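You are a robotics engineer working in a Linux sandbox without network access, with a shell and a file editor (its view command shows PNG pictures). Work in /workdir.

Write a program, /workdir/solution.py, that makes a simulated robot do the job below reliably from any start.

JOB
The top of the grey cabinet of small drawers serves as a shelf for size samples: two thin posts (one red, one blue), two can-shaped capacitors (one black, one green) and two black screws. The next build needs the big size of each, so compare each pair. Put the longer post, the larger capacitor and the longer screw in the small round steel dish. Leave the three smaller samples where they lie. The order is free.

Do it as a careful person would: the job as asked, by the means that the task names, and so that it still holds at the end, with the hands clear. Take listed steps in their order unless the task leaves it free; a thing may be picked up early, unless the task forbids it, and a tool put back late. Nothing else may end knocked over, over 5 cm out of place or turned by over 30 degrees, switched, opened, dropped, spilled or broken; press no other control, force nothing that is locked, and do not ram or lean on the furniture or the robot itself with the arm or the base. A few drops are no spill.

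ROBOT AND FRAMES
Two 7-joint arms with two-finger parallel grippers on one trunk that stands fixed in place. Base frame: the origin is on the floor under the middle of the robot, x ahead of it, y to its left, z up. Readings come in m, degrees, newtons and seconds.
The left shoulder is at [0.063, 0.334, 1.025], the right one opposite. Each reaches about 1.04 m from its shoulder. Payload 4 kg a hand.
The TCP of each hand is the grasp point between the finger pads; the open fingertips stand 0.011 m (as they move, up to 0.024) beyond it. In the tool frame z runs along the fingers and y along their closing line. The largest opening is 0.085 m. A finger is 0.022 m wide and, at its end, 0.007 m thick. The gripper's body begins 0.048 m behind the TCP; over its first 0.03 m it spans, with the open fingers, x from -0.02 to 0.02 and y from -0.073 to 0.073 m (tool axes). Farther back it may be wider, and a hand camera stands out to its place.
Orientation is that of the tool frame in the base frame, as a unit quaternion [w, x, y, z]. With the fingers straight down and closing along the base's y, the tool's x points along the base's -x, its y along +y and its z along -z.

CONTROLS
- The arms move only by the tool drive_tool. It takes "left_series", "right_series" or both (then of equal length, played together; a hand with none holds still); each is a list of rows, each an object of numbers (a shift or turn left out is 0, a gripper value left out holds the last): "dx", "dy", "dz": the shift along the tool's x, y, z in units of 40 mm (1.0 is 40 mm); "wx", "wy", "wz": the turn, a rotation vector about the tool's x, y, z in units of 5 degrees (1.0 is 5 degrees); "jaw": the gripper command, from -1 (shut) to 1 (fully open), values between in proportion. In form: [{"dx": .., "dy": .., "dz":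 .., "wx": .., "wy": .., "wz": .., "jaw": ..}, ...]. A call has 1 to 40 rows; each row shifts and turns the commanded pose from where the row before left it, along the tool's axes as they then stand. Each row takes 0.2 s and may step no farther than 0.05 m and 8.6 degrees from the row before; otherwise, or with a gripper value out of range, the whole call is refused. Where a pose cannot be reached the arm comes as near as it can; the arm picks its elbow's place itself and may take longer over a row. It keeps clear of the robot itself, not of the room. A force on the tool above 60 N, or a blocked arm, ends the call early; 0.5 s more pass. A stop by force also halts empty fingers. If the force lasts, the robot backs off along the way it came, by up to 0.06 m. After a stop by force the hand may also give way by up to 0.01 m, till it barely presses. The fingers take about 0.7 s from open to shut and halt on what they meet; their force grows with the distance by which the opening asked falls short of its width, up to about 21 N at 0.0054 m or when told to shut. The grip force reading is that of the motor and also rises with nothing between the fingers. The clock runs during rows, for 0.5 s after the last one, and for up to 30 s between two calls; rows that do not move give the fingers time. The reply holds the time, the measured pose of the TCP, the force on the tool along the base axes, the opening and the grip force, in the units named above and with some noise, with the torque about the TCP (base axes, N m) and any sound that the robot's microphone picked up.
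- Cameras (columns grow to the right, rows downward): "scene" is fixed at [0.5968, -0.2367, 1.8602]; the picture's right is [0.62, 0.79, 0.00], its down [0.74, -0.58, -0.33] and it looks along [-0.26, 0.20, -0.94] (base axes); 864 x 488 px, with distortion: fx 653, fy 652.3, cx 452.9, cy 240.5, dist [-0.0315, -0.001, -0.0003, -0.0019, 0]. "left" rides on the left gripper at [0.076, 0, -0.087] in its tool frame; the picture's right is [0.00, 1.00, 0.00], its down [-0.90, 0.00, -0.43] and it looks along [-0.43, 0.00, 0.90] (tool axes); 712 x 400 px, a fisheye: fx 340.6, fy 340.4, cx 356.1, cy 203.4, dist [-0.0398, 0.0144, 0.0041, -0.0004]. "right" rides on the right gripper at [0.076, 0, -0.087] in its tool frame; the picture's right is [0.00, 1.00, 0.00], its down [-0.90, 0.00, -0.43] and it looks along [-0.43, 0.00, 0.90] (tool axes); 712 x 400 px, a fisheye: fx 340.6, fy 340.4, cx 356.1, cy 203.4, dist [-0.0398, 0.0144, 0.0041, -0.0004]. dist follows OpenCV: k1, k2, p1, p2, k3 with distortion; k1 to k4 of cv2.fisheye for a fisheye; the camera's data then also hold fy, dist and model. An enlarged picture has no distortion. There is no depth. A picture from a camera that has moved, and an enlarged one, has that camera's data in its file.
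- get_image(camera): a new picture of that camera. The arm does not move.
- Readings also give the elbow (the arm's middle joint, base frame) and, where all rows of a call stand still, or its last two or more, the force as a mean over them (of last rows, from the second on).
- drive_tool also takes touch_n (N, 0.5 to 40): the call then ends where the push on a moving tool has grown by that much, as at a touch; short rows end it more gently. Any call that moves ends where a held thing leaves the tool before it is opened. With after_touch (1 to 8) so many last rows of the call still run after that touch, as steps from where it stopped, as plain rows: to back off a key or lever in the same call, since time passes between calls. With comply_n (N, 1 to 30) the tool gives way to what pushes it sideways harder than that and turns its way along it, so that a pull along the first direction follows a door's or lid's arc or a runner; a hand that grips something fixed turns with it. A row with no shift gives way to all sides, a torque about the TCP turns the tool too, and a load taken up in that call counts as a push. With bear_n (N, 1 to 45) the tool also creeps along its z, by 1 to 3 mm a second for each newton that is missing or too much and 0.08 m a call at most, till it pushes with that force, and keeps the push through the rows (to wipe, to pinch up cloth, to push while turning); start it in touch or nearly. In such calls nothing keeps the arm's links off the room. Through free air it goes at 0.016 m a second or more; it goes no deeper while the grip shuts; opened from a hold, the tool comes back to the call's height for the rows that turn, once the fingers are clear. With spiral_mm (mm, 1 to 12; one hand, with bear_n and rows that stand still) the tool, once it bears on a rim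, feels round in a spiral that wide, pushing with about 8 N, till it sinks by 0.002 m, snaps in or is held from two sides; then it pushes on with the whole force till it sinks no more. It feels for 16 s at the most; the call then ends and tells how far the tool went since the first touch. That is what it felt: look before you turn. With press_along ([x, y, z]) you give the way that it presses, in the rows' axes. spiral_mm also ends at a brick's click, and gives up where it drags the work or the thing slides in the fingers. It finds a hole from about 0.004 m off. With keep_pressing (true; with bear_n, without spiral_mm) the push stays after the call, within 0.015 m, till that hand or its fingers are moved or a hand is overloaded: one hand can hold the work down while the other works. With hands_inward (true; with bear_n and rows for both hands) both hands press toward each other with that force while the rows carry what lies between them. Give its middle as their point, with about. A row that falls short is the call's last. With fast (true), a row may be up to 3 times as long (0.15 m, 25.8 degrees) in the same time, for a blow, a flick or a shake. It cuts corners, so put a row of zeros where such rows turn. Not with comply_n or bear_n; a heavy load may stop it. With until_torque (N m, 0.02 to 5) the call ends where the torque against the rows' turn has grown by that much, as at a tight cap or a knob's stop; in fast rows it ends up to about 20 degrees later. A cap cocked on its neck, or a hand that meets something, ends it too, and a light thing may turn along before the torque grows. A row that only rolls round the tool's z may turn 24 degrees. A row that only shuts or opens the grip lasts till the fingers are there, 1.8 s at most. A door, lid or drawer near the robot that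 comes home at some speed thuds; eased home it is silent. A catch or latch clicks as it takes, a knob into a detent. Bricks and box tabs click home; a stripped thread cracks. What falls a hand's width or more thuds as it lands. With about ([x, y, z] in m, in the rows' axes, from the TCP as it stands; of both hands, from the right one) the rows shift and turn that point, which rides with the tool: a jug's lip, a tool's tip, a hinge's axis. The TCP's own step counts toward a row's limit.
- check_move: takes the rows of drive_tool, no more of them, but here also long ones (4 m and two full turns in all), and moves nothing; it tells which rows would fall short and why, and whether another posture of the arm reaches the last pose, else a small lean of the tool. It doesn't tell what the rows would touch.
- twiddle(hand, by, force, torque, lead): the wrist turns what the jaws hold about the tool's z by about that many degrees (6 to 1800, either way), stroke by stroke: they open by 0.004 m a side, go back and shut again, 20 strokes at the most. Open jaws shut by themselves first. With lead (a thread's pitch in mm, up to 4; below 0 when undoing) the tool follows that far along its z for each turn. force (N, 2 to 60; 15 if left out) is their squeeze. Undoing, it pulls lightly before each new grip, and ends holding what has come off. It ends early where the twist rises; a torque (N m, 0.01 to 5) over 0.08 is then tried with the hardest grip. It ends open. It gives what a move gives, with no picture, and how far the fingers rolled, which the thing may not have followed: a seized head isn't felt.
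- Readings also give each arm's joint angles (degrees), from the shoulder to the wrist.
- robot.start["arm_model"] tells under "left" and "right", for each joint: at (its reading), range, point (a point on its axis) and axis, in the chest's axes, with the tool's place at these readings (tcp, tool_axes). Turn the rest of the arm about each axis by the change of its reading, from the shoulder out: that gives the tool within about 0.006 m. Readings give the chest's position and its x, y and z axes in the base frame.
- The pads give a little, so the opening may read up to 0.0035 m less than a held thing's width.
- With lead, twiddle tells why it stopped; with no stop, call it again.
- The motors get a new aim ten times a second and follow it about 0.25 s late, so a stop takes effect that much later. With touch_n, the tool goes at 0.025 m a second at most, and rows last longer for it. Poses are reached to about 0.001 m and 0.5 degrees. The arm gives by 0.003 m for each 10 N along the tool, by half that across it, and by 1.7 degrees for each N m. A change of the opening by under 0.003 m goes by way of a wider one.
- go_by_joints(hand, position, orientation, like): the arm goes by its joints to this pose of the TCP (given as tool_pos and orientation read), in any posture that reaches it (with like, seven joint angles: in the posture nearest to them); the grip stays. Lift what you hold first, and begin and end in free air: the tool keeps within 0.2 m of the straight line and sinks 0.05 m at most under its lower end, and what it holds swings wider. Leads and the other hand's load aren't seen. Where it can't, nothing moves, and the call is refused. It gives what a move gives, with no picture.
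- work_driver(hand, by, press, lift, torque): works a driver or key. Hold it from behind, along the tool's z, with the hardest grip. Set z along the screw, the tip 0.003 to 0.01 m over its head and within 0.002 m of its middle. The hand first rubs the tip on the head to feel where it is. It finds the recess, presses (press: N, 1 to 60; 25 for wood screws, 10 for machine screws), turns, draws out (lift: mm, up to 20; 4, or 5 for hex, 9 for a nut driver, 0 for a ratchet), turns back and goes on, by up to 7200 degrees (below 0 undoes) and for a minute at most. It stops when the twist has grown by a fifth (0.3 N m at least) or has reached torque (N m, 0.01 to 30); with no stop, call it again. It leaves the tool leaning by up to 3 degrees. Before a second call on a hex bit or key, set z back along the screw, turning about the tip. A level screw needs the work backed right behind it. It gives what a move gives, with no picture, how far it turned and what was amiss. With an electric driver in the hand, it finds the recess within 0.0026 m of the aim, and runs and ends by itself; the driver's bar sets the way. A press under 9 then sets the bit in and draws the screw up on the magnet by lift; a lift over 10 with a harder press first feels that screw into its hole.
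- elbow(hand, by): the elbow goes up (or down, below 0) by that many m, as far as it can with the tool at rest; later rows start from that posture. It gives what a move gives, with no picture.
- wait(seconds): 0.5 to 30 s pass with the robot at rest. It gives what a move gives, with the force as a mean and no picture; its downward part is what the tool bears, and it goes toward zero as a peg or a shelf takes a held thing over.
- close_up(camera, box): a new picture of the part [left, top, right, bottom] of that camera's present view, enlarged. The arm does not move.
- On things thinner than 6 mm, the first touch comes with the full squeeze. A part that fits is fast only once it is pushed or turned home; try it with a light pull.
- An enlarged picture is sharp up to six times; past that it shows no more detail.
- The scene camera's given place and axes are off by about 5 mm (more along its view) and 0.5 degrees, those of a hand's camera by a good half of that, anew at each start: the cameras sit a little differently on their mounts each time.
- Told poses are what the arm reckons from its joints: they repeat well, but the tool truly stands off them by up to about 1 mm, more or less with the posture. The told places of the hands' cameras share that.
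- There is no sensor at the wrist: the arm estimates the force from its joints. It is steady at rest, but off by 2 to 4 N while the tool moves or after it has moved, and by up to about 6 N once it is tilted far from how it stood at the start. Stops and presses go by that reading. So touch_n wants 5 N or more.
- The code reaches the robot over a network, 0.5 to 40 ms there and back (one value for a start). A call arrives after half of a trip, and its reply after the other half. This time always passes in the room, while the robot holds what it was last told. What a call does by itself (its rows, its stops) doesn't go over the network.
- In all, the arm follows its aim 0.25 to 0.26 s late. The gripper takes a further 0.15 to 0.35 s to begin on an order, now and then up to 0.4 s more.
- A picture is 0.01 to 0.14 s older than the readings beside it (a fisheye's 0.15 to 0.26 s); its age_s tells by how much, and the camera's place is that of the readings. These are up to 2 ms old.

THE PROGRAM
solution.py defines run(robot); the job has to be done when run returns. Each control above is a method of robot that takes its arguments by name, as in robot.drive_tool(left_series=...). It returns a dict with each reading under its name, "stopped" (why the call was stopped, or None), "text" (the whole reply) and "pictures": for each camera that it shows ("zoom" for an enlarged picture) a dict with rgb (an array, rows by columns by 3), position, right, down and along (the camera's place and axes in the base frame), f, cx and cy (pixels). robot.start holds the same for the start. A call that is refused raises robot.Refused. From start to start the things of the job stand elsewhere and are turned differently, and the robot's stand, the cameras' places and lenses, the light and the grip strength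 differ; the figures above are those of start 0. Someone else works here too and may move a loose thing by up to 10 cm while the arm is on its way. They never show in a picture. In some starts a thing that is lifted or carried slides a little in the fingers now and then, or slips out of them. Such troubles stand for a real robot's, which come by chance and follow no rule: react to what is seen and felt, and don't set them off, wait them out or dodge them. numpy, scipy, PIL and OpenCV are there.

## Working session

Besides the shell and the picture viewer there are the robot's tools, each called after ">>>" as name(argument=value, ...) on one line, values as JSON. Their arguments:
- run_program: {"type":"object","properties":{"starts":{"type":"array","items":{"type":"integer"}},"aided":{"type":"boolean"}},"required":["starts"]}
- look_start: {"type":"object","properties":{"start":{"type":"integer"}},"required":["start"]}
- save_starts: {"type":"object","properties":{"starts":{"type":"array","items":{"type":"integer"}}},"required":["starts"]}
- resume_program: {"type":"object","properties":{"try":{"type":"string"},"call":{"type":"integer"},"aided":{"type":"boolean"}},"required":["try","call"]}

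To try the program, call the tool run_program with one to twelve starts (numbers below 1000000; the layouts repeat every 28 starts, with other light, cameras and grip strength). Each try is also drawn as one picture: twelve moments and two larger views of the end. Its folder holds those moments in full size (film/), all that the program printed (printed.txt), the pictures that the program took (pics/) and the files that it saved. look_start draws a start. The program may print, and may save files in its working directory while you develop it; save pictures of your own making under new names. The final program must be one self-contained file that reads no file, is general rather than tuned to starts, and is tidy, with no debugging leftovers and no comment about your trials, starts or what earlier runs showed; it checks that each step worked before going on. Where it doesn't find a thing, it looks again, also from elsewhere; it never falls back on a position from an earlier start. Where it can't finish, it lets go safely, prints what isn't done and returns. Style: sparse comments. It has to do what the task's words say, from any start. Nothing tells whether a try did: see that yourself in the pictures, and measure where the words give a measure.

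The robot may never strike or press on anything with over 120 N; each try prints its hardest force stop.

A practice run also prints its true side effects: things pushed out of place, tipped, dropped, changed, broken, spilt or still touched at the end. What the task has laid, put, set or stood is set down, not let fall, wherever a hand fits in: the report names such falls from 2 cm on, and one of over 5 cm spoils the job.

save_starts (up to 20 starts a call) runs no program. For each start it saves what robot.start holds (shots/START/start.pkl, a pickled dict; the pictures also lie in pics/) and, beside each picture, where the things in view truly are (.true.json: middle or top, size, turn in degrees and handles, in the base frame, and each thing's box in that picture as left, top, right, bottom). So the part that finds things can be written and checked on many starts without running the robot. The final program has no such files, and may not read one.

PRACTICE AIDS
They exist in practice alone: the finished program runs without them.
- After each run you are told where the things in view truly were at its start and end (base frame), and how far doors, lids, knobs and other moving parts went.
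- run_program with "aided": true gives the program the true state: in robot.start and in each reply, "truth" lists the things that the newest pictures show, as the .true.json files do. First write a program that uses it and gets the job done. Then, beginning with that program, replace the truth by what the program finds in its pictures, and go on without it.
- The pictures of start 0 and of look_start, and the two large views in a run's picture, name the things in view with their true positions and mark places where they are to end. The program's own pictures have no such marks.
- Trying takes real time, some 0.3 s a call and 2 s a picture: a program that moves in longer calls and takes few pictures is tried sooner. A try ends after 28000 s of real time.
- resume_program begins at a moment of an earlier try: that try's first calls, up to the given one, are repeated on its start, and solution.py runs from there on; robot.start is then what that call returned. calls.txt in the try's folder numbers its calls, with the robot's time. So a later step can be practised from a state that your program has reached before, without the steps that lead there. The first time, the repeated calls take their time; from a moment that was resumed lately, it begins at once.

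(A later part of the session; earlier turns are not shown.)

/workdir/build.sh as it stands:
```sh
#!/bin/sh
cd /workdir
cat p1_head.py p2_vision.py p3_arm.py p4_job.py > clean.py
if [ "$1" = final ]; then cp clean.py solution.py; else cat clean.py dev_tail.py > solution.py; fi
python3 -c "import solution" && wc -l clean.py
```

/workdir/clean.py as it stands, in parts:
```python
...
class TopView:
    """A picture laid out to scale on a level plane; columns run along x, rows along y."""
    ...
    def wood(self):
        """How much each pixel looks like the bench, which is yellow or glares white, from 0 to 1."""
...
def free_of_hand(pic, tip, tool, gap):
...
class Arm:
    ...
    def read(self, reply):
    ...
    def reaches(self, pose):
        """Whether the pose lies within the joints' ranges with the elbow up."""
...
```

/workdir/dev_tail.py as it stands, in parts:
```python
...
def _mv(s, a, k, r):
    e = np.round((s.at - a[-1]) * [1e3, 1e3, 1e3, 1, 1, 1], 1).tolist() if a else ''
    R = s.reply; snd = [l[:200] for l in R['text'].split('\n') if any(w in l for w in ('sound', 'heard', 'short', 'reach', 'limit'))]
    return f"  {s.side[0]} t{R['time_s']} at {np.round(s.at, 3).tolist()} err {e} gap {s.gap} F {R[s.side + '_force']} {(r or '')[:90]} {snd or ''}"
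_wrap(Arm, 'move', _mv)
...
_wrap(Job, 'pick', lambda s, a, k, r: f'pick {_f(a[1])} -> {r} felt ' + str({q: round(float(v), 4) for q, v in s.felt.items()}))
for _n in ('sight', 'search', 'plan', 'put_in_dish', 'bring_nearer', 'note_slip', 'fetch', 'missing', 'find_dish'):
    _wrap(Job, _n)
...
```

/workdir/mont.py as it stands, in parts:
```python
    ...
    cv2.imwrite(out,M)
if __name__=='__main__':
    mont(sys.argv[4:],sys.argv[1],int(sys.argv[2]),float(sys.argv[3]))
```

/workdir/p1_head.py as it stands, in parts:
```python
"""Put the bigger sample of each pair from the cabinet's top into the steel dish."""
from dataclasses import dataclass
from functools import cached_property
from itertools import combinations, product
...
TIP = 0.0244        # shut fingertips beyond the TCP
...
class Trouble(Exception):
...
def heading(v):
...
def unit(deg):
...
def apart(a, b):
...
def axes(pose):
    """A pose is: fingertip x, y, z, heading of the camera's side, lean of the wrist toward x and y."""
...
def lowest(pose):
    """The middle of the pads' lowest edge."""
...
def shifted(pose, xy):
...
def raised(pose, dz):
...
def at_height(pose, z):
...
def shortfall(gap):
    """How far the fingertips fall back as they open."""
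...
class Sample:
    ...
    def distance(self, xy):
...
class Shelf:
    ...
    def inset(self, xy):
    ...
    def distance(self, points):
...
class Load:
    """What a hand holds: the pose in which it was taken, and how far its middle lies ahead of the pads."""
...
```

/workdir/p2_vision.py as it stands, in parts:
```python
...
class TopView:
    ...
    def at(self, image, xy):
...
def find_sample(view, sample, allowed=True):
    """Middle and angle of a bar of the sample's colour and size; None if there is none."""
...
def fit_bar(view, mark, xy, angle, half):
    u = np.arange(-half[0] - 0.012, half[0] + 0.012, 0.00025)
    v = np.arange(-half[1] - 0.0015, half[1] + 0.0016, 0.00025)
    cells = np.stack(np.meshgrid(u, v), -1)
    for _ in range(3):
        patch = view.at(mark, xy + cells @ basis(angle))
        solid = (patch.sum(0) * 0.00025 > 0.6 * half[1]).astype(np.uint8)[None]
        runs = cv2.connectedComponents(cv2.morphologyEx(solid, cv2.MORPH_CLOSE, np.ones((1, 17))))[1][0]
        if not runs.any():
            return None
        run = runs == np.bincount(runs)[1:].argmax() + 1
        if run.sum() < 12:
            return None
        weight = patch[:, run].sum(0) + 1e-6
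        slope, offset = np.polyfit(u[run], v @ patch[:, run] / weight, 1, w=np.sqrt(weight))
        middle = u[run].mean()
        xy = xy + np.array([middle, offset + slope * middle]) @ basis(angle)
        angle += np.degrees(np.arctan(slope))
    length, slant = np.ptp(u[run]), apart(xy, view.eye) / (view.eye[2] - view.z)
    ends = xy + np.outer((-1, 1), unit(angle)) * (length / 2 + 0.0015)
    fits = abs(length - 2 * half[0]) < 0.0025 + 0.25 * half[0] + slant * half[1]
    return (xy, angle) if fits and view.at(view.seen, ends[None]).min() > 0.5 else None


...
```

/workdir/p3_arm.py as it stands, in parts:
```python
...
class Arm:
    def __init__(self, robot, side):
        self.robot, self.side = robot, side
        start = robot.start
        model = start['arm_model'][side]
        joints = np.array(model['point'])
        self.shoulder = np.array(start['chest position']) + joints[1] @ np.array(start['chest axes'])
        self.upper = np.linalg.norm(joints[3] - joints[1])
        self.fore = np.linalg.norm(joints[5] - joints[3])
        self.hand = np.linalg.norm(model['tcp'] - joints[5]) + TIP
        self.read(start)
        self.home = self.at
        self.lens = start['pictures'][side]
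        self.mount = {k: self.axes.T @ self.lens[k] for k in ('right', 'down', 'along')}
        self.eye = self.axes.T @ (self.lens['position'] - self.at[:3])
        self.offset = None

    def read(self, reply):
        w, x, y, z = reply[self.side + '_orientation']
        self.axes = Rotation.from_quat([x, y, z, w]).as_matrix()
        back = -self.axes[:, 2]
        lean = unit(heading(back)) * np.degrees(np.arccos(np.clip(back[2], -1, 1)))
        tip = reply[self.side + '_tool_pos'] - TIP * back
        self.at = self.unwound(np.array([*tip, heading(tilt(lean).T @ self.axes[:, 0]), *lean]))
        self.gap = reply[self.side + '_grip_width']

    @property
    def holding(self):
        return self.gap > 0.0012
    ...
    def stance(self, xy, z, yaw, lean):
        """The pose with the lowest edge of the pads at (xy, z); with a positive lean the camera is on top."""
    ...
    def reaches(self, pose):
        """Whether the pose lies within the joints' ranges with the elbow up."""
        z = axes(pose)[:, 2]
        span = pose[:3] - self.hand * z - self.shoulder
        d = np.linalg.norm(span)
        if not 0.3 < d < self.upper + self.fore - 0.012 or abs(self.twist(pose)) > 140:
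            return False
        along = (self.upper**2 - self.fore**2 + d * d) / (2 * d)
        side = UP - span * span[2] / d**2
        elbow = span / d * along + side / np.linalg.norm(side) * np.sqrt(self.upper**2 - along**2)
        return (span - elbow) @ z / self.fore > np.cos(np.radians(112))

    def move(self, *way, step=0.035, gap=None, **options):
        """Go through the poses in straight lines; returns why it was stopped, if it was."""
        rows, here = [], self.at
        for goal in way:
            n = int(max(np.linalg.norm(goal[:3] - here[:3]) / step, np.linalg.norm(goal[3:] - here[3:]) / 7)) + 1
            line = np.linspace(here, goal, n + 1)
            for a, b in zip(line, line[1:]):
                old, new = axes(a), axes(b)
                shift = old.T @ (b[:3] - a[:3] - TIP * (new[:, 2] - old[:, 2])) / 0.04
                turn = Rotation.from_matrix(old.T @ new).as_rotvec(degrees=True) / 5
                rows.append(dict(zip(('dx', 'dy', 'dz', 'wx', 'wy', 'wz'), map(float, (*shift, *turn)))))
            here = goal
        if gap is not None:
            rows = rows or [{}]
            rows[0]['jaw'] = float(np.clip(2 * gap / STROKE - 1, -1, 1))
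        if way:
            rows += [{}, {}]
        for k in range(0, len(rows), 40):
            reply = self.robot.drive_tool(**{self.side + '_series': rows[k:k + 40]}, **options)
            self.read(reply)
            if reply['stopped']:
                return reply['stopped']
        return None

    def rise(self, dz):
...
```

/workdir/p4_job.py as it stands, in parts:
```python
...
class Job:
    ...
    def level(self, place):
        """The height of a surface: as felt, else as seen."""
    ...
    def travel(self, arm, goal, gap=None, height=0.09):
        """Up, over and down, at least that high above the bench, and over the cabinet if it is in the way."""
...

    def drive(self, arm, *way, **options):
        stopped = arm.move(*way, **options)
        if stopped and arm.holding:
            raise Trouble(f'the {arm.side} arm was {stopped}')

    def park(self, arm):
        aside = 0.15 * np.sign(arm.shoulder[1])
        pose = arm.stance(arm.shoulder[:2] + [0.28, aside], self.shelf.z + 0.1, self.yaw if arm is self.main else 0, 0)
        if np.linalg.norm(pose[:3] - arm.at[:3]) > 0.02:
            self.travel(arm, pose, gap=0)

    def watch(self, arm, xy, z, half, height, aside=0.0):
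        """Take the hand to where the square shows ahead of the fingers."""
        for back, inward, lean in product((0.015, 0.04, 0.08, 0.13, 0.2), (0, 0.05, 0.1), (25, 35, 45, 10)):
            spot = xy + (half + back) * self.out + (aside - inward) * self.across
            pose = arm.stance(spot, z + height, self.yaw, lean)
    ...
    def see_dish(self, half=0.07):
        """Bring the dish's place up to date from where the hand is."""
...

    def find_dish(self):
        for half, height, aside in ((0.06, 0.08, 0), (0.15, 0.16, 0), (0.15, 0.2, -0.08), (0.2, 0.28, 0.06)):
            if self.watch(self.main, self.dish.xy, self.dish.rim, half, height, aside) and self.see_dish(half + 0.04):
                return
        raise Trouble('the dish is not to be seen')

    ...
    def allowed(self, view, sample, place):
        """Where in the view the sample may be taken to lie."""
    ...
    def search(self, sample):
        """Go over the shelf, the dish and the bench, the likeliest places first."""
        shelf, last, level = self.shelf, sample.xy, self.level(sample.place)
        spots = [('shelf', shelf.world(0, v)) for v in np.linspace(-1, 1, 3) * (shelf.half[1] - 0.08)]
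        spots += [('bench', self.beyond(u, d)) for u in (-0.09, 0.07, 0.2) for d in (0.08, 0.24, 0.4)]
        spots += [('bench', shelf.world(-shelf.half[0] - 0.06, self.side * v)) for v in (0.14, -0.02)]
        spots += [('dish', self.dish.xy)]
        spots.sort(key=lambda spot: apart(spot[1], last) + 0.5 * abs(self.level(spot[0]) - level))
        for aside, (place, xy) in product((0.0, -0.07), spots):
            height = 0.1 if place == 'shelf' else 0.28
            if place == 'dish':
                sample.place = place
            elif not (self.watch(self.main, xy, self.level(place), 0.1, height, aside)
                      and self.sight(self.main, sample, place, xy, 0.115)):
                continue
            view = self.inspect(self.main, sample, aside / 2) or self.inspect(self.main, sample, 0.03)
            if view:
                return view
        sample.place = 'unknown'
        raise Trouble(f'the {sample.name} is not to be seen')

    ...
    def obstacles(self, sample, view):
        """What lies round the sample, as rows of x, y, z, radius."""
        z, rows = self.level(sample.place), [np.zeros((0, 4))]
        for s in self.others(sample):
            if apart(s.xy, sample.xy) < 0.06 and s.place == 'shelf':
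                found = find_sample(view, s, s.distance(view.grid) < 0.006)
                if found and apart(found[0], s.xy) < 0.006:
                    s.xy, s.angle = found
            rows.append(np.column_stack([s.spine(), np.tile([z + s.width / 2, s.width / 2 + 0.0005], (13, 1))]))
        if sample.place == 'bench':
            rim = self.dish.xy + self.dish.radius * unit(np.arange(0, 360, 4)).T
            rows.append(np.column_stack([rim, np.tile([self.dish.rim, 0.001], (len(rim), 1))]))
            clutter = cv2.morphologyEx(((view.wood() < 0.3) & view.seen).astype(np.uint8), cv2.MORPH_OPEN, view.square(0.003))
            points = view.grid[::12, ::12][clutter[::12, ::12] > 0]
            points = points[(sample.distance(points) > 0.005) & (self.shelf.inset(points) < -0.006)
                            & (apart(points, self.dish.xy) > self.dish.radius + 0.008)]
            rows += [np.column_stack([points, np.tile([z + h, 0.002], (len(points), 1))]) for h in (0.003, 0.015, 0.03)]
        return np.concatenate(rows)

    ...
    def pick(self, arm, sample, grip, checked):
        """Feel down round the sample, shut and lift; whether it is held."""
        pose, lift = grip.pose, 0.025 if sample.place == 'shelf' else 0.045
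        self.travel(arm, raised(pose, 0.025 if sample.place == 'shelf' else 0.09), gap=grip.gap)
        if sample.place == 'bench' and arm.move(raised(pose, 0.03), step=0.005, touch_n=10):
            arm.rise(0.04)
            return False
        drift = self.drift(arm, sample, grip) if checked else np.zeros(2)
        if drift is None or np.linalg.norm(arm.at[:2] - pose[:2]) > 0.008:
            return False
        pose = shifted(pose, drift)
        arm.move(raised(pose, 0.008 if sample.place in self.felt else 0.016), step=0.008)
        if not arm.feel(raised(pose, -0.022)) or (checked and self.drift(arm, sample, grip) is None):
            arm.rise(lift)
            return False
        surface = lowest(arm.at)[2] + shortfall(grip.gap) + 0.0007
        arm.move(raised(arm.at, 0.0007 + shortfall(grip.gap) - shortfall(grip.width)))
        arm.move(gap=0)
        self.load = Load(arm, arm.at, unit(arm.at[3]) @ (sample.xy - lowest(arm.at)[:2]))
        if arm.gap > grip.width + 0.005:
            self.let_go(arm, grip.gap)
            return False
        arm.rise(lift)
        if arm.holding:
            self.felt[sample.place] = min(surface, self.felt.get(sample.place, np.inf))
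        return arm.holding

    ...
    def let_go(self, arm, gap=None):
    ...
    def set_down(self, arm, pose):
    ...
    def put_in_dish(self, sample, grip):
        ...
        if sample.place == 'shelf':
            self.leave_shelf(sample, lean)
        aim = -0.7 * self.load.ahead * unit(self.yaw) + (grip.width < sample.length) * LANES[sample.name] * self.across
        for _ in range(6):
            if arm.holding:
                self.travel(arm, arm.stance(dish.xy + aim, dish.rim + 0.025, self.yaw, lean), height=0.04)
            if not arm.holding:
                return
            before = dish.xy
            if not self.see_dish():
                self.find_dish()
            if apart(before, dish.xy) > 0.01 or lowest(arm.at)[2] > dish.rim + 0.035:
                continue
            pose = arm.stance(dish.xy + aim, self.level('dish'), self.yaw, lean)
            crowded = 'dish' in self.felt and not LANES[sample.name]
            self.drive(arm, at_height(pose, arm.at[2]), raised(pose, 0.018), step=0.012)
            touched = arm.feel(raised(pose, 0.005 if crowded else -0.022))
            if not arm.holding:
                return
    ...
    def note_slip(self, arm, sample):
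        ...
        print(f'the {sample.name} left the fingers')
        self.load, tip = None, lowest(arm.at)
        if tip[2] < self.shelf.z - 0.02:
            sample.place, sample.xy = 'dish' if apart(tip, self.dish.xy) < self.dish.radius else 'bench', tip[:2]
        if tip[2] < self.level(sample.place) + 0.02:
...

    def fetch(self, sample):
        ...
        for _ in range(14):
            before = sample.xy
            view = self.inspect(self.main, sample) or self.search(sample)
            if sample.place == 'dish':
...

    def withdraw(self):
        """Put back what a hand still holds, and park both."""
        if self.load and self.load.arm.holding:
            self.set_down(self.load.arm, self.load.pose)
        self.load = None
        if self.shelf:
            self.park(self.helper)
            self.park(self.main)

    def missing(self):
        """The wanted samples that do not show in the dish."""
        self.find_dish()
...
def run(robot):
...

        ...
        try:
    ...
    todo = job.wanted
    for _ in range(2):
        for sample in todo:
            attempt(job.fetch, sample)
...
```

```bash
cd /workdir && python3 -c "
import pickle,numpy as np,glob
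like,out=pickle.load(open(sorted(glob.glob('runs/*_start31/exp.pkl'))[-1],'rb'))
print(like)
f=lambda s:' '.join('%4d'%v for v in s[1])+(' SHORT' if s[3] else '      ')
for o in out:
    if isinstance(o[0],str): print(o[0],o[1],f(o[2])); continue
    xy,yaw,lean,ok,s0,s1,s2=o
    print(xy,'%4d %3d %d|'%(yaw,lean,ok),f(s1),'ez %.2f|'%s1[2][2],f(s2))
"
```

```text
[-14.3, 1.3, 15.1, 81.4, -0.3, 97.6, 119.6]
(0.47, 0.16) -150  25 1|    7   45   -6   85  -12   68  144       ez 1.32|    0   28    1  110  -36   47  117      
(0.47, 0.16) -150  10 1|   16   36   -2   98   -7   51  136       ez 1.36|    0   28    1  109  -35   47  116      
(0.47, 0.16) -150 -10 1|   34   31   10  109    6   33  118       ez 1.38|    0   28    0  110  -36   47  116      
(0.47, 0.16) -150 -25 1|   60   33   31  118   16   22  100       ez 1.37|    0   28    0  110  -35   46  115      
(0.47, 0.16) -120  25 1|    2   39   -5   98  -23   54  128       ez 1.35|    0   28    0  110  -34   46  115      
(0.47, 0.16) -120  10 1|   17   34    2  102  -15   46  114       ez 1.37|   -1   28    0  109  -34   46  115      
(0.47, 0.16) -120 -10 1|   39   33   15  105    2   41   92       ez 1.37|   -1   29   -2  109  -34   46  114      
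(0.47, 0.16)  -50  25 1|    6   27   -7  126  -62   12   97       ez 1.40|   -1   28   -1  110  -35   46  115      
(0.47, 0.16)  -50  10 1|   32   30   18  113  -27   32   56       ez 1.39|   -1   29   -2  109  -33   47  114      
(0.47, 0.16)  -50 -10 1|   41   39   25   96  -12   56   38       ez 1.35|   -1   28   -1  110  -34   46  115      
(0.47, 0.16)  -50 -25 1|   44   50   29   79  -10   77   34       ez 1.29|   -2   28   -2  109  -34   46  115      
(0.47, 0.16)  -15  25 1|   33   25   10  129  -57    0   47       ez 1.40|   -3   29   -4  110  -33   45  114      
(0.47, 0.16)  -15  10 1|   45   31   31  114  -30   31   20       ez 1.38|   -3   28   -3  110  -33   46  114      
(0.47, 0.16)  -15 -10 1|   40   40   29   95  -21   60   12       ez 1.34|   -3   29   -4  109  -33   46  114      
(0.47, 0.16)  -15 -25 1|   34   50   26   77  -19   82   10       ez 1.29|   -3   29   -4  109  -32   46  113      
(0.47, 0.16)   20  25 1|   74   38   53  123  -36   18  -17       ez 1.35|   -4   29   -6  109  -31   45  111      
(0.47, 0.16)   20  10 1|   55   35   41  112  -28   34  -18       ez 1.37|   -5   29   -7  109  -31   45  112      
(0.47, 0.16)   20 -10 1|   37   39   30   97  -28   59  -14       ez 1.35|   -5   29   -7  110  -31   45  111      
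(0.47, 0.16)   20 -25 1|   28   47   26   83  -30   78  -12       ez 1.30|   -5   29   -7  109  -31   45  112      
(0.47, 0.16)   60  10 1|   62   42   52  106  -31   46  -56       ez 1.33|   -6   29   -8  109  -29   45  110      
(0.47, 0.16)   60 -10 1|   40   38   37  103  -39   55  -43       ez 1.35|   -5   29   -7  109  -31   45  111      
(0.47, 0.16)   60 -25 1|   25   42   29   98  -45   66  -32       ez 1.34|   -5   29   -6  109  -31   45  111      
(0.38, 0.32) -150  25 0|  -15   36  -12  106   -3   60  156       ez 1.36|  -29   24   -3  119  -27   51  136      
(0.38, 0.32) -150  10 0|   -9   26   -9  119    0   42  151       ez 1.40|  -30   24   -4  119  -26   51  135      
(0.38, 0.32) -150 -10 0|   10   19    4  134   14   18  130       ez 1.42|  -29   24   -3  119  -27   51  136      
(0.38, 0.32) -150 -25 0|  -11   25  -41  144   91   36   38       ez 1.41|  -71   45  -69  118   22   49   82      
(0.38, 0.32) -120  25 1|  -55   54  -67  112   31   57   94       ez 1.27|  -71   44  -69  118   22   48   82      
(0.38, 0.32) -120  10 1|  -47   42  -62  121   37   47   82       ez 1.34|  -71   44  -68  117   21   48   83      
(0.38, 0.32) -120 -10 1|  -27   30  -49  129   53   41   57       ez 1.39|  -71   44  -68  118   21   48   84      
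(0.38, 0.32) -120 -25 0|   -3   29  -37  133   66   47   31       ez 1.39|  -70   42  -66  118   18   48   86      
(0.38, 0.32)  -50  25 0|  -58   31  -50  139    9    8   56       ez 1.39|  -70   43  -66  117   19   48   85      
(0.38, 0.32)  -50  10 1|  -33   25  -36  131   18   22   33       ez 1.41|  -70   42  -66  117   18   48   86      
(0.38, 0.32)  -50 -10 1|  -15   29  -30  120   29   45   14       ez 1.39|  -70   42  -65  117   18   47   87      
(0.38, 0.32)  -50 -25 1|   -3   37  -27  109   31   64    7       ez 1.36|  -69   41  -64  118   16   47   88      
(0.38, 0.32)  -15  25 0|  -40   20  -35  144   -4   -1   37 SHORT ez 1.42|  -69   41  -64  118   16   47   89      
(0.38, 0.32)  -15  10 0|  -14   19  -16  134   11   17    3       ez 1.42|  -69   41  -63  117   15   47   89      
(0.38, 0.32)  -15 -10 1|  -12   28  -21  118   16   45   -5       ez 1.40|  -69   40  -63  117   14   47   90      
(0.38, 0.32)  -15 -25 1|   -7   38  -19  103   15   65   -5       ez 1.35|  -68   39  -62  118   13   46   91      
(0.38, 0.32)   20  25 0|  -41   51  -85  145   91   67 -120 SHORT ez 1.29|  -68   86 -112  118   61   88   35      
reset 303.1  -13    2   16   70    0  107  119      
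(0.38, 0.32)   20  10 0|   40   23   45  135  -36   21   14       ez 1.41|  -18   23   11  120  -32   54  142      
(0.38, 0.32)   20 -10 1|   29   31   43  120  -30   50   13       ez 1.38|  -18   23   11  120  -32   54  142      
(0.38, 0.32)   20 -25 1|   23   41   42  106  -29   70   14       ez 1.34|  -19   24    9  119  -32   54  141      
(0.38, 0.32)   60  25 0|   74   40   70  136  -36   23  -38       ez 1.34|  -20   24    8  119  -32   53  142      
(0.38, 0.32)   60  10 1|   52   29   58  131  -34   30  -29       ez 1.39|  -21   23    7  119  -31   53  141      
(0.38, 0.32)   60 -10 1|   27   30   45  124  -39   48  -14       ez 1.39|  -21   23    7  119  -31   53  140      
(0.38, 0.32)   60 -25 1|   13   37   41  115  -41   66   -5       ez 1.35|  -22   23    6  119  -30   53  139      
(0.36, 0.14) -150  25 1|    9   35  -10  107  -15   54  141       ez 1.37|    0   18   -3  129  -41   38  120      
(0.36, 0.14) -150  10 1|   21   28   -5  116   -8   41  130       ez 1.40|    0   18   -5  129  -40   37  119      
(0.36, 0.14) -150 -10 1|   46   24    9  124   11   27  102       ez 1.41|    0   18   -3  129  -41   37  119      
(0.36, 0.14) -150 -25 1|   77   28   31  129   26   23   76       ez 1.39|   -3   18   -8  129  -39   36  118      
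(0.36, 0.14) -120  25 1|    3   31  -11  118  -28   41  129       ez 1.39|   -3   18   -7  129  -39   37  118      
(0.36, 0.14) -120  10 1|   22   25   -3  121  -14   34  107       ez 1.40|   -3   19   -8  129  -39   36  118      
(0.36, 0.14) -120 -10 1|   48   26   11  120    8   35   74       ez 1.40|   -4   19   -9  129  -38   36  118      
(0.36, 0.14) -120 -25 1|   64   31   17  117   21   42   53       ez 1.38|   -4   19   -9  129  -38   36  117      
(0.36, 0.14)  -50  25 0|  -20   34  -58  142  -70  -20   96       ez 1.38|   -5   19  -10  129  -38   36  117      
(0.36, 0.14)  -50  10 1|   40   22   13  129  -24   21   43       ez 1.41|   -6   19  -11  129  -37   36  117      
(0.36, 0.14)  -50 -10 1|   56   32   31  113  -16   49   34       ez 1.38|   -6   19  -12  129  -37   35  116      
(0.36, 0.14)  -15  25 0|   36   20   -6  143  -62  -14   37       ez 1.42|   -6   19  -12  129  -37   35  116      
(0.36, 0.14)  -15  10 1|   55   23   26  129  -21   21    3       ez 1.41|   -9   19  -15  129  -36   35  114      
(0.36, 0.14)  -15 -10 1|   44   30   19  113  -15   48    0       ez 1.39|   -8   19  -14  129  -36   35  115      
(0.36, 0.14)  -15 -25 1|   39   40   18   98  -15   69    1       ez 1.34|  -12   20  -19  129  -34   34  113      
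(0.36, 0.14)   20  25 1|   94   34   58  134  -25   15  -40       ez 1.37|  -19   21  -28  128  -28   32  106      
(0.36, 0.14)   20  10 1|   62   25   31  126  -11   25  -43       ez 1.40|  -19   21  -29  128  -27   32  105      
(0.36, 0.14)   20 -10 1|   36   28   13  116  -19   45  -29       ez 1.39|  -20   21  -29  128  -27   32  105      
(0.36, 0.14)   20 -25 1|   26   36   11  105  -23   62  -20       ez 1.36|  -20   21  -30  128  -27   32  105      
(0.36, 0.14)   60  25 1|   86   39   50  118   -6   40  -97       ez 1.35|  -20   21  -30  128  -27   31  106      
(0.36, 0.14)   60  10 1|   68   30   39  121  -14   36  -80       ez 1.39|  -20   21  -30  128  -27   31  105      
(0.36, 0.14)   60 -10 1|   39   26   19  121  -30   39  -57       ez 1.40|  -20   21  -29  128  -27   32  105      
(0.36, 0.14)   60 -25 1|   18   30   10  119  -41   47  -37       ez 1.39|  -20   21  -30  128  -26   31  104      
(0.56, 0.3) -150  25 0|  -15   57  -25   64    7   83  143       ez 1.25|  -26   41  -18   87  -13   58  109      
(0.56, 0.3) -150  10 0|  -13   46  -24   82   12   62  138       ez 1.32|  -27   41  -19   87  -13   58  110      
(0.56, 0.3) -150 -10 0|   -3   36  -14   99   23   39  124       ez 1.36|  -27   41  -19   87  -13   58  109      
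(0.56, 0.3) -150 -25 0|   22   32   12  114   36   18  103       ez 1.38|  -27   41  -19   86  -13   59  109      
(0.56, 0.3) -120  25 1|  -20   51  -23   76   -2   68  124       ez 1.29|  -27   41  -19   86  -13   59  110      
(0.56, 0.3) -120  10 1|  -11   43  -18   86    4   56  115       ez 1.33|  -27   41  -20   86  -13   59  109      
(0.56, 0.3) -120 -10 1|    5   37   -5   96   18   43   98       ez 1.36|  -27   41  -20   87  -13   59  109      
(0.56, 0.3) -120 -25 1|   24   37    9  103   31   38   78       ez 1.36|  -27   41  -19   87  -13   58  109      
(0.56, 0.3)  -50  25 1|  -20   35  -14  109  -30   26   85       ez 1.37|  -27   41  -19   86  -13   59  109      
(0.56, 0.3)  -50  10 1|   -1   36    0   99  -11   38   59       ez 1.36|  -27   41  -19   87  -13   58  109      
(0.56, 0.3)  -50 -10 1|   11   42    8   85    1   59   44       ez 1.33|  -27   41  -20   87  -13   58  108      
(0.56, 0.3)  -50 -25 1|   18   52   11   70    7   77   38       ez 1.28|  -27   41  -19   86  -13   59  109      
(0.56, 0.3)  -15  25 1|   -4   30   -4  118  -35    8   50       ez 1.39|  -28   41  -20   87  -13   58  109      
(0.56, 0.3)  -15  10 1|   10   34   12  102  -17   34   27       ez 1.37|  -28   42  -21   86  -12   59  108      
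(0.56, 0.3)  -15 -10 1|   11   44   13   82   -7   64   17       ez 1.32|  -27   41  -20   87  -12   58  109      
(0.56, 0.3)  -15 -25 1|   11   56   13   61   -5   87   14       ez 1.26|  -28   41  -20   86  -12   59  109      
(0.56, 0.3)   20  25 1|   34   33   32  117  -26   11   -5       ez 1.37|  -29   42  -22   86  -11   59  108      
(0.56, 0.3)   20  10 1|   21   36   24  102  -17   35   -8       ez 1.36|  -28   42  -22   87  -11   58  107      
(0.56, 0.3)   20 -10 1|   11   44   18   83  -17   64   -9       ez 1.32|  -28   42  -21   86  -11   59  108      
(0.56, 0.3)   20 -25 1|    4   55   14   63  -18   87   -9       ez 1.26|  -28   42  -22   87  -11   58  107      
(0.56, 0.3)   60  25 1|   49   46   50  104  -17   35  -58       ez 1.31|  -29   42  -22   87  -11   58  107      
(0.56, 0.3)   60  10 1|   31   41   36   97  -20   44  -48       ez 1.34|  -29   42  -22   86  -11   58  107      
(0.56, 0.3)   60 -10 1|   12   43   24   88  -28   61  -37       ez 1.33|  -28   41  -22   87  -11   58  107      
(0.56, 0.3)   60 -25 1|    1   49   18   77  -32   75  -32       ez 1.30|  -29   42  -22   86  -11   58  107      
```

```bash
cd /workdir
cat > looks.py <<'EOF'
import pickle, sys, cv2, numpy as np
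import clean as C
def load(run):
    L = pickle.load(open(f'runs/{run}/looks.pkl', 'rb'))
    def get(i):
        d = L[i]; p = dict(d['pic']); p['rgb'] = cv2.imdecode(d['png'], 1)
        p['free'] = C.free_of_hand(p, d['at'][:3], d['axes'], d['gap']); p['at'] = d['at']; return p
    get.n = len(L)
    return get
def sheet(ims, labels, out='v/m.png', cols=3, size=330):
    tiles = []
    for im, l in zip(ims, labels):
        if im.ndim == 2: im = np.dstack([np.clip(im * 255, 0, 255).astype(np.uint8)] * 3)
        k = size / max(im.shape[:2]); im = cv2.resize(im, None, fx=k, fy=k, interpolation=cv2.INTER_AREA)
        t = np.zeros((size, size, 3), np.uint8); t[:im.shape[0], :im.shape[1]] = im[:size, :size, ::-1]
        cv2.putText(t, str(l), (4, 14), 0, 0.45, (0, 255, 255), 1); tiles.append(t)
    while len(tiles) % cols: tiles.append(np.zeros_like(tiles[0]))
    cv2.imwrite(out, np.vstack([np.hstack(tiles[i:i + cols]) for i in range(0, len(tiles), cols)]))
if __name__ == '__main__':
    g = load(sys.argv[1]); idx = [int(a) for a in sys.argv[2:]]
    sheet([g(i)['rgb'] for i in idx], idx, cols=min(3, len(idx)), size=420 if len(idx) < 3 else 330)
EOF
grep -B1 "^see_dish" runs/007_start32/log.txt | grep -v "^--" | paste - - | head -12; python3 - <<'EOF'
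import re
L=open('/workdir/runs/007_start32/log.txt').read().split('\n')
import looks, clean as C, numpy as np
g=looks.load('007_start32')
idx=[int(L[i-1].split('#')[1]) for i,l in enumerate(L) if l.startswith('see_dish')][1:4]
ims=[];lab=[]
for i in idx:
    v=C.TopView(g(i),(0.435,0.135),0.768,0.07,0.0006)
    ims+=[g(i)['rgb'],v.rgb,v.wood()*v.seen];lab+=[i,'top','wood']
looks.sheet(ims,lab)
EOF
```

```text
  look #16	see_dish True [0.4351, 0.1324]
  look #20	see_dish True [0.4364, 0.1317]
  look #21	see_dish False [0.4364, 0.1317]
  look #22	see_dish True [0.436, 0.1316]
  look #23	see_dish False [0.436, 0.1316]
  look #24	see_dish True [0.4359, 0.1319]
  look #25	see_dish False [0.4359, 0.1319]
  look #26	see_dish True [0.4361, 0.1319]
  look #27	see_dish True [0.4361, 0.1366]
  look #28	see_dish True [0.4332, 0.1301]
  look #48	see_dish True [0.4339, 0.1314]
  look #49	see_dish True [0.4329, 0.1306]
```

View /workdir/v/m.png

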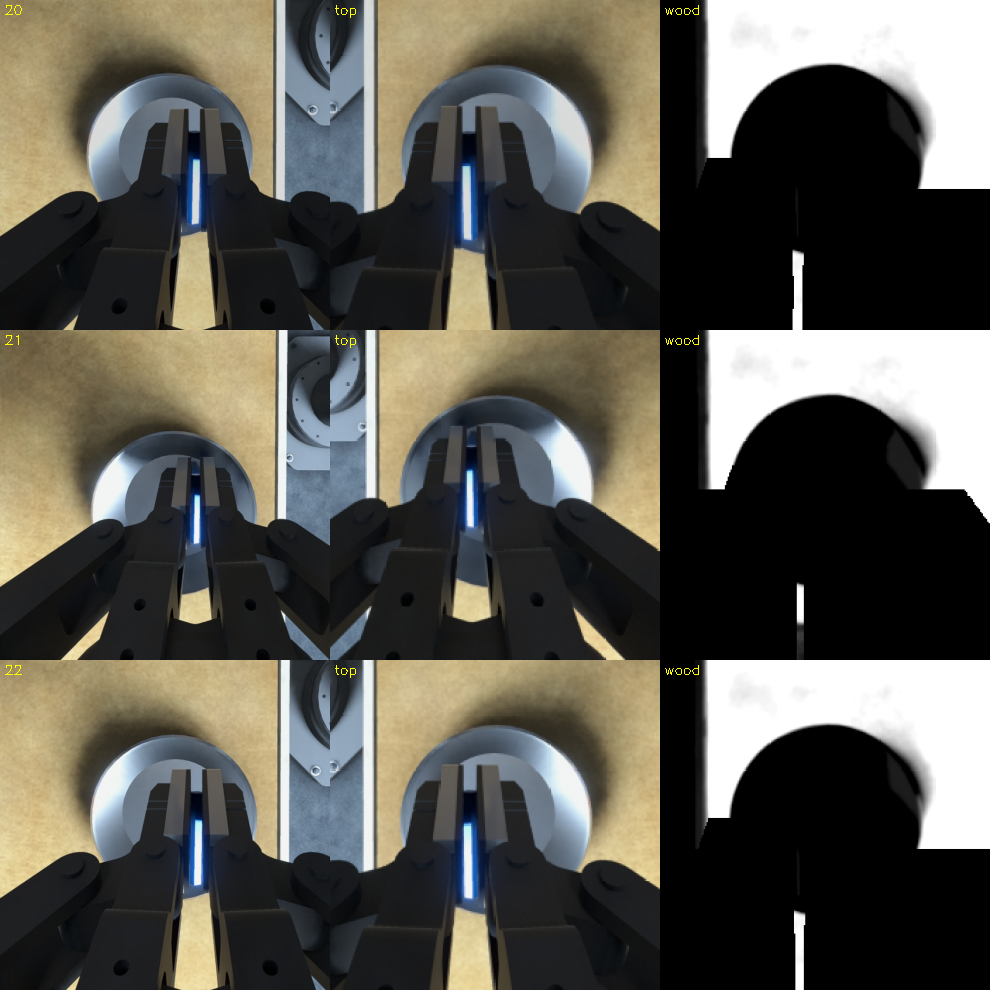

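```bash
cd /workdir && grep -h "^survey_dish" runs/007*/log.txt | grep -o "rim=np.float64([0-9.]\{6\}" | tr '\n' ' '; python3 - <<'EOF'
import re
def sub(path, old, new):
    s = open(path).read()
    assert s.count(old) == 1, (path, old, s.count(old))
    open(path, 'w').write(s.replace(old, new))

A = 'p3_arm.py'
sub(A, """        self.read(start)
        self.home = self.at
""", """        self.tangled = False
        self.read(start)
        self.home, self.posture = self.at, [float(v) for v in start[side + '_joint angles']]
""")
sub(A, """        self.gap = reply[self.side + '_grip_width']

""", """        self.gap = reply[self.side + '_grip_width']
        self.tangled |= abs(reply[self.side + '_joint angles'][2]) > 80

""")
sub(A, """        if not 0.3 < d < self.upper""", """        if not 0.31 < d < self.upper""")
sub(A, '''    def move(self, *way, step=0.035, gap=None, **options):
        """Go through the poses in straight lines; returns why it was stopped, if it was."""
        rows, here = [], self.at
''', '''    def drawn_in(self, pose):
        """The pose, moved toward the shoulder if that brings it within reach."""
        way = unit(heading(self.shoulder - pose[:3]))
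        return next(filter(self.reaches, (shifted(pose, d * way) for d in np.arange(0, 0.15, 0.01))), pose)

    def move(self, *way, step=0.035, gap=None, **options):
        """Go through the poses in straight lines; returns why it was stopped, if it was."""
        rows, here, held = [], self.at, self.holding
''')
sub(A, """            if reply['stopped']:
                return reply['stopped']
        return None
""", """            if 'out of reach' in reply['text']:
                self.tangled = True
                raise Trouble(f'the {self.side} arm fell short of its aim')
            if reply['stopped'] and 'left the tool' in reply['stopped'] and not held:   # late word of an earlier loss
                return self.move(*way, step=step, gap=gap, **options)
            if reply['stopped']:
                return reply['stopped']
        return None

    def swing(self, pose):
        \"\"\"Go by the joints, in free air, into the posture most like that of the start.\"\"\"
        tool = axes(pose)
        x, y, z, w = map(float, Rotation.from_matrix(tool).as_quat())
        self.tangled = False
        self.read(self.robot.go_by_joints(hand=self.side, position=(pose[:3] - TIP * tool[:, 2]).tolist(),
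                                          orientation=[w, x, y, z], like=self.posture))
""")

J = 'p4_job.py'
sub(J, '''    def drive(self, arm, *way, **options):
        stopped = arm.move(*way, **options)
        if stopped and arm.holding:
            raise Trouble(f'the {arm.side} arm was {stopped}')

    def park(self, arm):
        aside = 0.15 * np.sign(arm.shoulder[1])
        pose = arm.stance(arm.shoulder[:2] + [0.28, aside], self.shelf.z + 0.1, self.yaw if arm is self.main else 0, 0)
        if np.linalg.norm(pose[:3] - arm.at[:3]) > 0.02:
            self.travel(arm, pose, gap=0)
''', '''    def drive(self, arm, *way, **options):
        stopped = arm.move(*map(arm.drawn_in, way[:-1]), way[-1], **options)
        if stopped and 'left the tool' not in stopped:
            raise Trouble(f'the {arm.side} arm was {stopped}')

    def park(self, arm):
        aside = 0.15 * np.sign(arm.shoulder[1])
        pose = arm.stance(arm.shoulder[:2] + [0.28, aside], self.shelf.z + 0.1, self.yaw if arm is self.main else 0, 0)
        if arm.tangled:
            clear = shifted(arm.at, 0.12 * unit(heading(pose[:2] - arm.at[:2])))
            self.drive(arm, at_height(clear, self.shelf.z + 0.17))
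            arm.swing(at_height(pose, arm.at[2]))
        if np.linalg.norm(pose[:3] - arm.at[:3]) > 0.02:
            self.travel(arm, pose, gap=0)
''')
sub(J, '''    def find_dish(self):
''', '''    def over_dish(self):
        """Whether the hand, which hides most of the rim when it is low, still has the dish round it."""
        view = self.main.view(self.dish.xy, self.dish.rim, 0.05)
        inside = view.seen & (apart(view.grid, self.dish.xy) < self.dish.radius - 0.005)
        return np.sum(view.wood() * inside) < 0.3 * inside.sum()

    def find_dish(self):
''')
sub(J, """        shelf, last, level = self.shelf, sample.xy, self.level(sample.place)
""", """        shelf, last, last_place = self.shelf, sample.xy, sample.place
""")
sub(J, "0.5 * abs(self.level(spot[0]) - level))", "0.5 * abs(self.level(spot[0]) - self.level(last_place)))")
sub(J, """        sample.place = 'unknown'
""", """        sample.xy, sample.place = last, last_place
""")
sub(J, """            if apart(s.xy, sample.xy) < 0.06 and s.place == 'shelf':
                found = find_sample(view, s, s.distance(view.grid) < 0.006)
                if found and apart(found[0], s.xy) < 0.006:
                    s.xy, s.angle = found
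""", """            if s.place == 'shelf':
                found = find_sample(view, s, self.allowed(view, s, 'shelf'))
                s.xy, s.angle = found or (s.xy, s.angle)
""")
sub(J, """        arm.move(raised(arm.at, 0.0007 + shortfall(grip.gap) - shortfall(grip.width)))
        arm.move(gap=0)
        self.load = Load(arm, arm.at, unit(arm.at[3]) @ (sample.xy - lowest(arm.at)[:2]))
        if arm.gap > grip.width + 0.005:
            self.let_go(arm, grip.gap)
            return False
        arm.rise(lift)
""", """        # The tips have to stay on the surface as they shut, or they ride over a thin thing.
        growth = shortfall(grip.gap) - shortfall(grip.width)
        if growth > 0.0012:
            arm.rise(growth)
        if grip.gap > grip.width + 0.01:
            arm.move(gap=grip.width + 0.004)
        arm.move(gap=0)
        if not arm.holding or arm.gap > grip.width + 0.005:
            print(f'the fingers missed the {sample.name}')
            self.let_go(arm, grip.gap)
            return False
        self.load = Load(arm, arm.at, unit(arm.at[3]) @ (sample.xy - lowest(arm.at)[:2]))
        arm.rise(lift)
""")
sub(J, """            before = dish.xy
            if (touched or crowded) and self.see_dish() and apart(before, dish.xy) < 0.012:
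""", """            if (touched or crowded) and self.over_dish():
""")
sub(J, """        if tip[2] < self.shelf.z - 0.02:
""", """        if tip[2] < self.shelf.z - 0.02 or self.shelf.inset(tip[:2]) < -0.1:
""")
sub(J, """            before = sample.xy
            view = self.inspect""", """            if self.main.tangled:
                self.park(self.main)
            before = sample.xy
            view = self.inspect""")
sub(J, """        if self.load and self.load.arm.holding:
            self.set_down(self.load.arm, self.load.pose)
        self.load = None
""", """        if self.load and self.load.arm.holding:
            arm = self.load.arm
            try:
                self.set_down(arm, self.load.pose)
            except Trouble:
                arm.move(at_height(arm.at, self.level('bench') - 0.02), step=0.005, touch_n=6)
                self.let_go(arm)
        self.load = None
""")
sub(J, "    for _ in range(2):\n        for sample in todo:", "    for _ in range(3):\n        for sample in todo:")
D = 'dev_tail.py'
s = open(D).read()
s = s.replace("F {R[s.side + '_force']} {(r or '')[:90]}", "F {R[s.side + '_force']} {'J%s ' % np.round(R[s.side + '_joint angles']).astype(int).tolist() if s.tangled else ''}{(r or '')[:90]}")
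s = s.replace("'missing', 'find_dish'):", "'missing', 'find_dish', 'over_dish', 'withdraw'):")
open(D, 'w').write(s)
EOF
./build.sh; grep -n "arm.reaches" p4_job.py
```

```text
rim=np.float64(0.7656 rim=np.float64(0.7588 rim=np.float64(0.7702 rim=np.float64(0.7649 rim=np.float64(0.7696 rim=np.float64(0.7685 1090 clean.py
71:            if arm.reaches(pose) and self.clearance(pose, 0) > 0.012:
262:            if not (arm.reaches(grip.pose) and arm.reaches(raised(grip.pose, 0.03))):
331:        """Lay what the helper holds on a free spot of the shelf that the main arm reaches."""
336:            if arm.reaches(raised(pose, 0.03)) and all(s.distance(xy) > 0.04 for s in self.others(sample)):
```

```bash
cd /workdir && cat > ed.py <<'EOF'
def sub(path, old, new):
    s = open(path).read()
    assert s.count(old) == 1, (path, old, s.count(old))
    open(path, 'w').write(s.replace(old, new))
H, V, A, J, D = 'p1_head.py', 'p2_vision.py', 'p3_arm.py', 'p4_job.py', 'dev_tail.py'
EOF
python3 - <<'EOF'
from ed import *
sub(J, """            if s.place == 'shelf':
                found = find_sample(view, s, self.allowed(view, s, 'shelf'))
                s.xy, s.angle = found or (s.xy, s.angle)
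""", """            if apart(s.xy, sample.xy) < 0.06 and s.place == 'shelf':
                found = find_sample(view, s, s.distance(view.grid) < 0.006)
                if found and apart(found[0], s.xy) < 0.006:
                    s.xy, s.angle = found
""")
sub(J, """            self.drive(arm, at_height(clear, self.shelf.z + 0.17))
            arm.swing(at_height(pose, arm.at[2]))
""", """            with suppress(Trouble):
                self.drive(arm, at_height(clear, self.shelf.z + 0.17))
            if arm.at[2] < self.shelf.z + 0.08:
                raise Trouble(f'the {arm.side} arm does not get clear')
            arm.swing(raised(pose, 0.07))
""")
sub(H, "from dataclasses import dataclass\n", "from contextlib import suppress\nfrom dataclasses import dataclass\n")
EOF
./build.sh
cat > stats.py <<'EOF'
"""stats.py RUN: one line for each start of a run, from the dev log."""
import sys, glob, re
for d in sorted(glob.glob(f'runs/{sys.argv[1]}_start*'), key=lambda d: int(d.split('start')[1])):
    ev, name, place, pg, moved = [], '', '', 0, None
    for l in open(d + '/log.txt'):
        if l.startswith('plan'):
            name, place = l.split()[2][1:4], l.split()[3]
            m = re.search(r'grip \[([^\]]*)\] w([\d.]+) gap([\d.]+) room([-\d.]+)', l)
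            if m:
                p = [float(v) for v in m[1].split(',')]
                ev.append(f"{l.split()[1][1]}:{name}@{place[0]}" + (f"[yaw{p[3]:.0f} w{1e3*float(m[2]):.0f} room{1e3*float(m[4]):.1f}]" if place != 'shelf' or float(m[4]) < 0.004 else ''))
            else: ev.append(f'noplan:{name}')
        elif re.match(r'  [lr] t', l):
            g = float(re.search(r'gap ([\d.e-]+)', l)[1]); at = [float(v) for v in re.search(r'at \[([^\]]*)\]', l)[1].split(',')]
            if 'left the tool' in l and pg > 0.001: ev.append('LOST(%.2f %.2f %.2f)' % tuple(at[:3]))
            if 'N' in l.split('stopped')[-1] and 'stopped' in l and 'as much' not in l and 'left the' not in l: ev.append('STOP')
            pg = g
        elif l.startswith('pick') and '-> False' in l: ev.append('miss')
        elif l.startswith('search'): ev.append('search' + ('!' if 'RAISED' in l else ''))
        elif l.startswith('over_dish') and 'False' in l: ev.append('notover')
        elif l.startswith('see_dish False'): ev.append('nodish')
        elif l.startswith('move') and 'RAISED' in l: ev.append('SHORT')
        elif l.startswith('fetch'): ev.append('FAIL |' if 'RAISED' in l else '|')
        elif l.startswith('bring_nearer'): ev.append('relay')
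    print(d[5:], ' '.join(ev), open(d + '/printed.txt').read().strip().split('\n')[-1][:40])
EOF
python3 stats.py 007 | cut -c1-260
```

```text
1095 clean.py
007_start30 l:pos@s | l:scr@s miss l:scr@s | l:cap@s | all three are in the dish
007_start31 l:pos@s | l:scr@s miss l:scr@s miss l:scr@s LOST(0.44 -0.28 1.06) miss l:scr@s miss l:scr@s miss l:scr@s LOST(0.46 0.14 0.96) l:scr@b[yaw-14 w3 room4.0] miss l:scr@b[yaw-13 w3 room4.0] miss l:scr@b[yaw-11 w3 room4.0] miss l:scr@b[yaw-10 w3 room4.0]
007_start32 l:pos@s LOST(0.50 0.14 1.05) search l:pos@b[yaw-90 w6 room4.0] nodish nodish nodish | l:scr@s miss l:scr@s LOST(0.51 0.09 1.07) search l:scr@s miss l:scr@s | l:cap@s LOST(0.43 0.12 0.80) | all three are in the dish
007_start33 l:pos@s | l:scr@s miss l:scr@s miss l:scr@s miss l:scr@s miss l:scr@s LOST(0.55 0.18 1.03) l:scr@b[yaw-26 w33 room4.0] | l:cap@s | all three are in the dish
007_start34 l:pos@s | l:scr@s | l:cap@s | all three are in the dish
007_start35 l:pos@s | l:scr@s miss l:scr@s miss l:scr@s miss l:scr@s miss l:scr@s miss l:scr@s | l:cap@s | all three are in the dish
```

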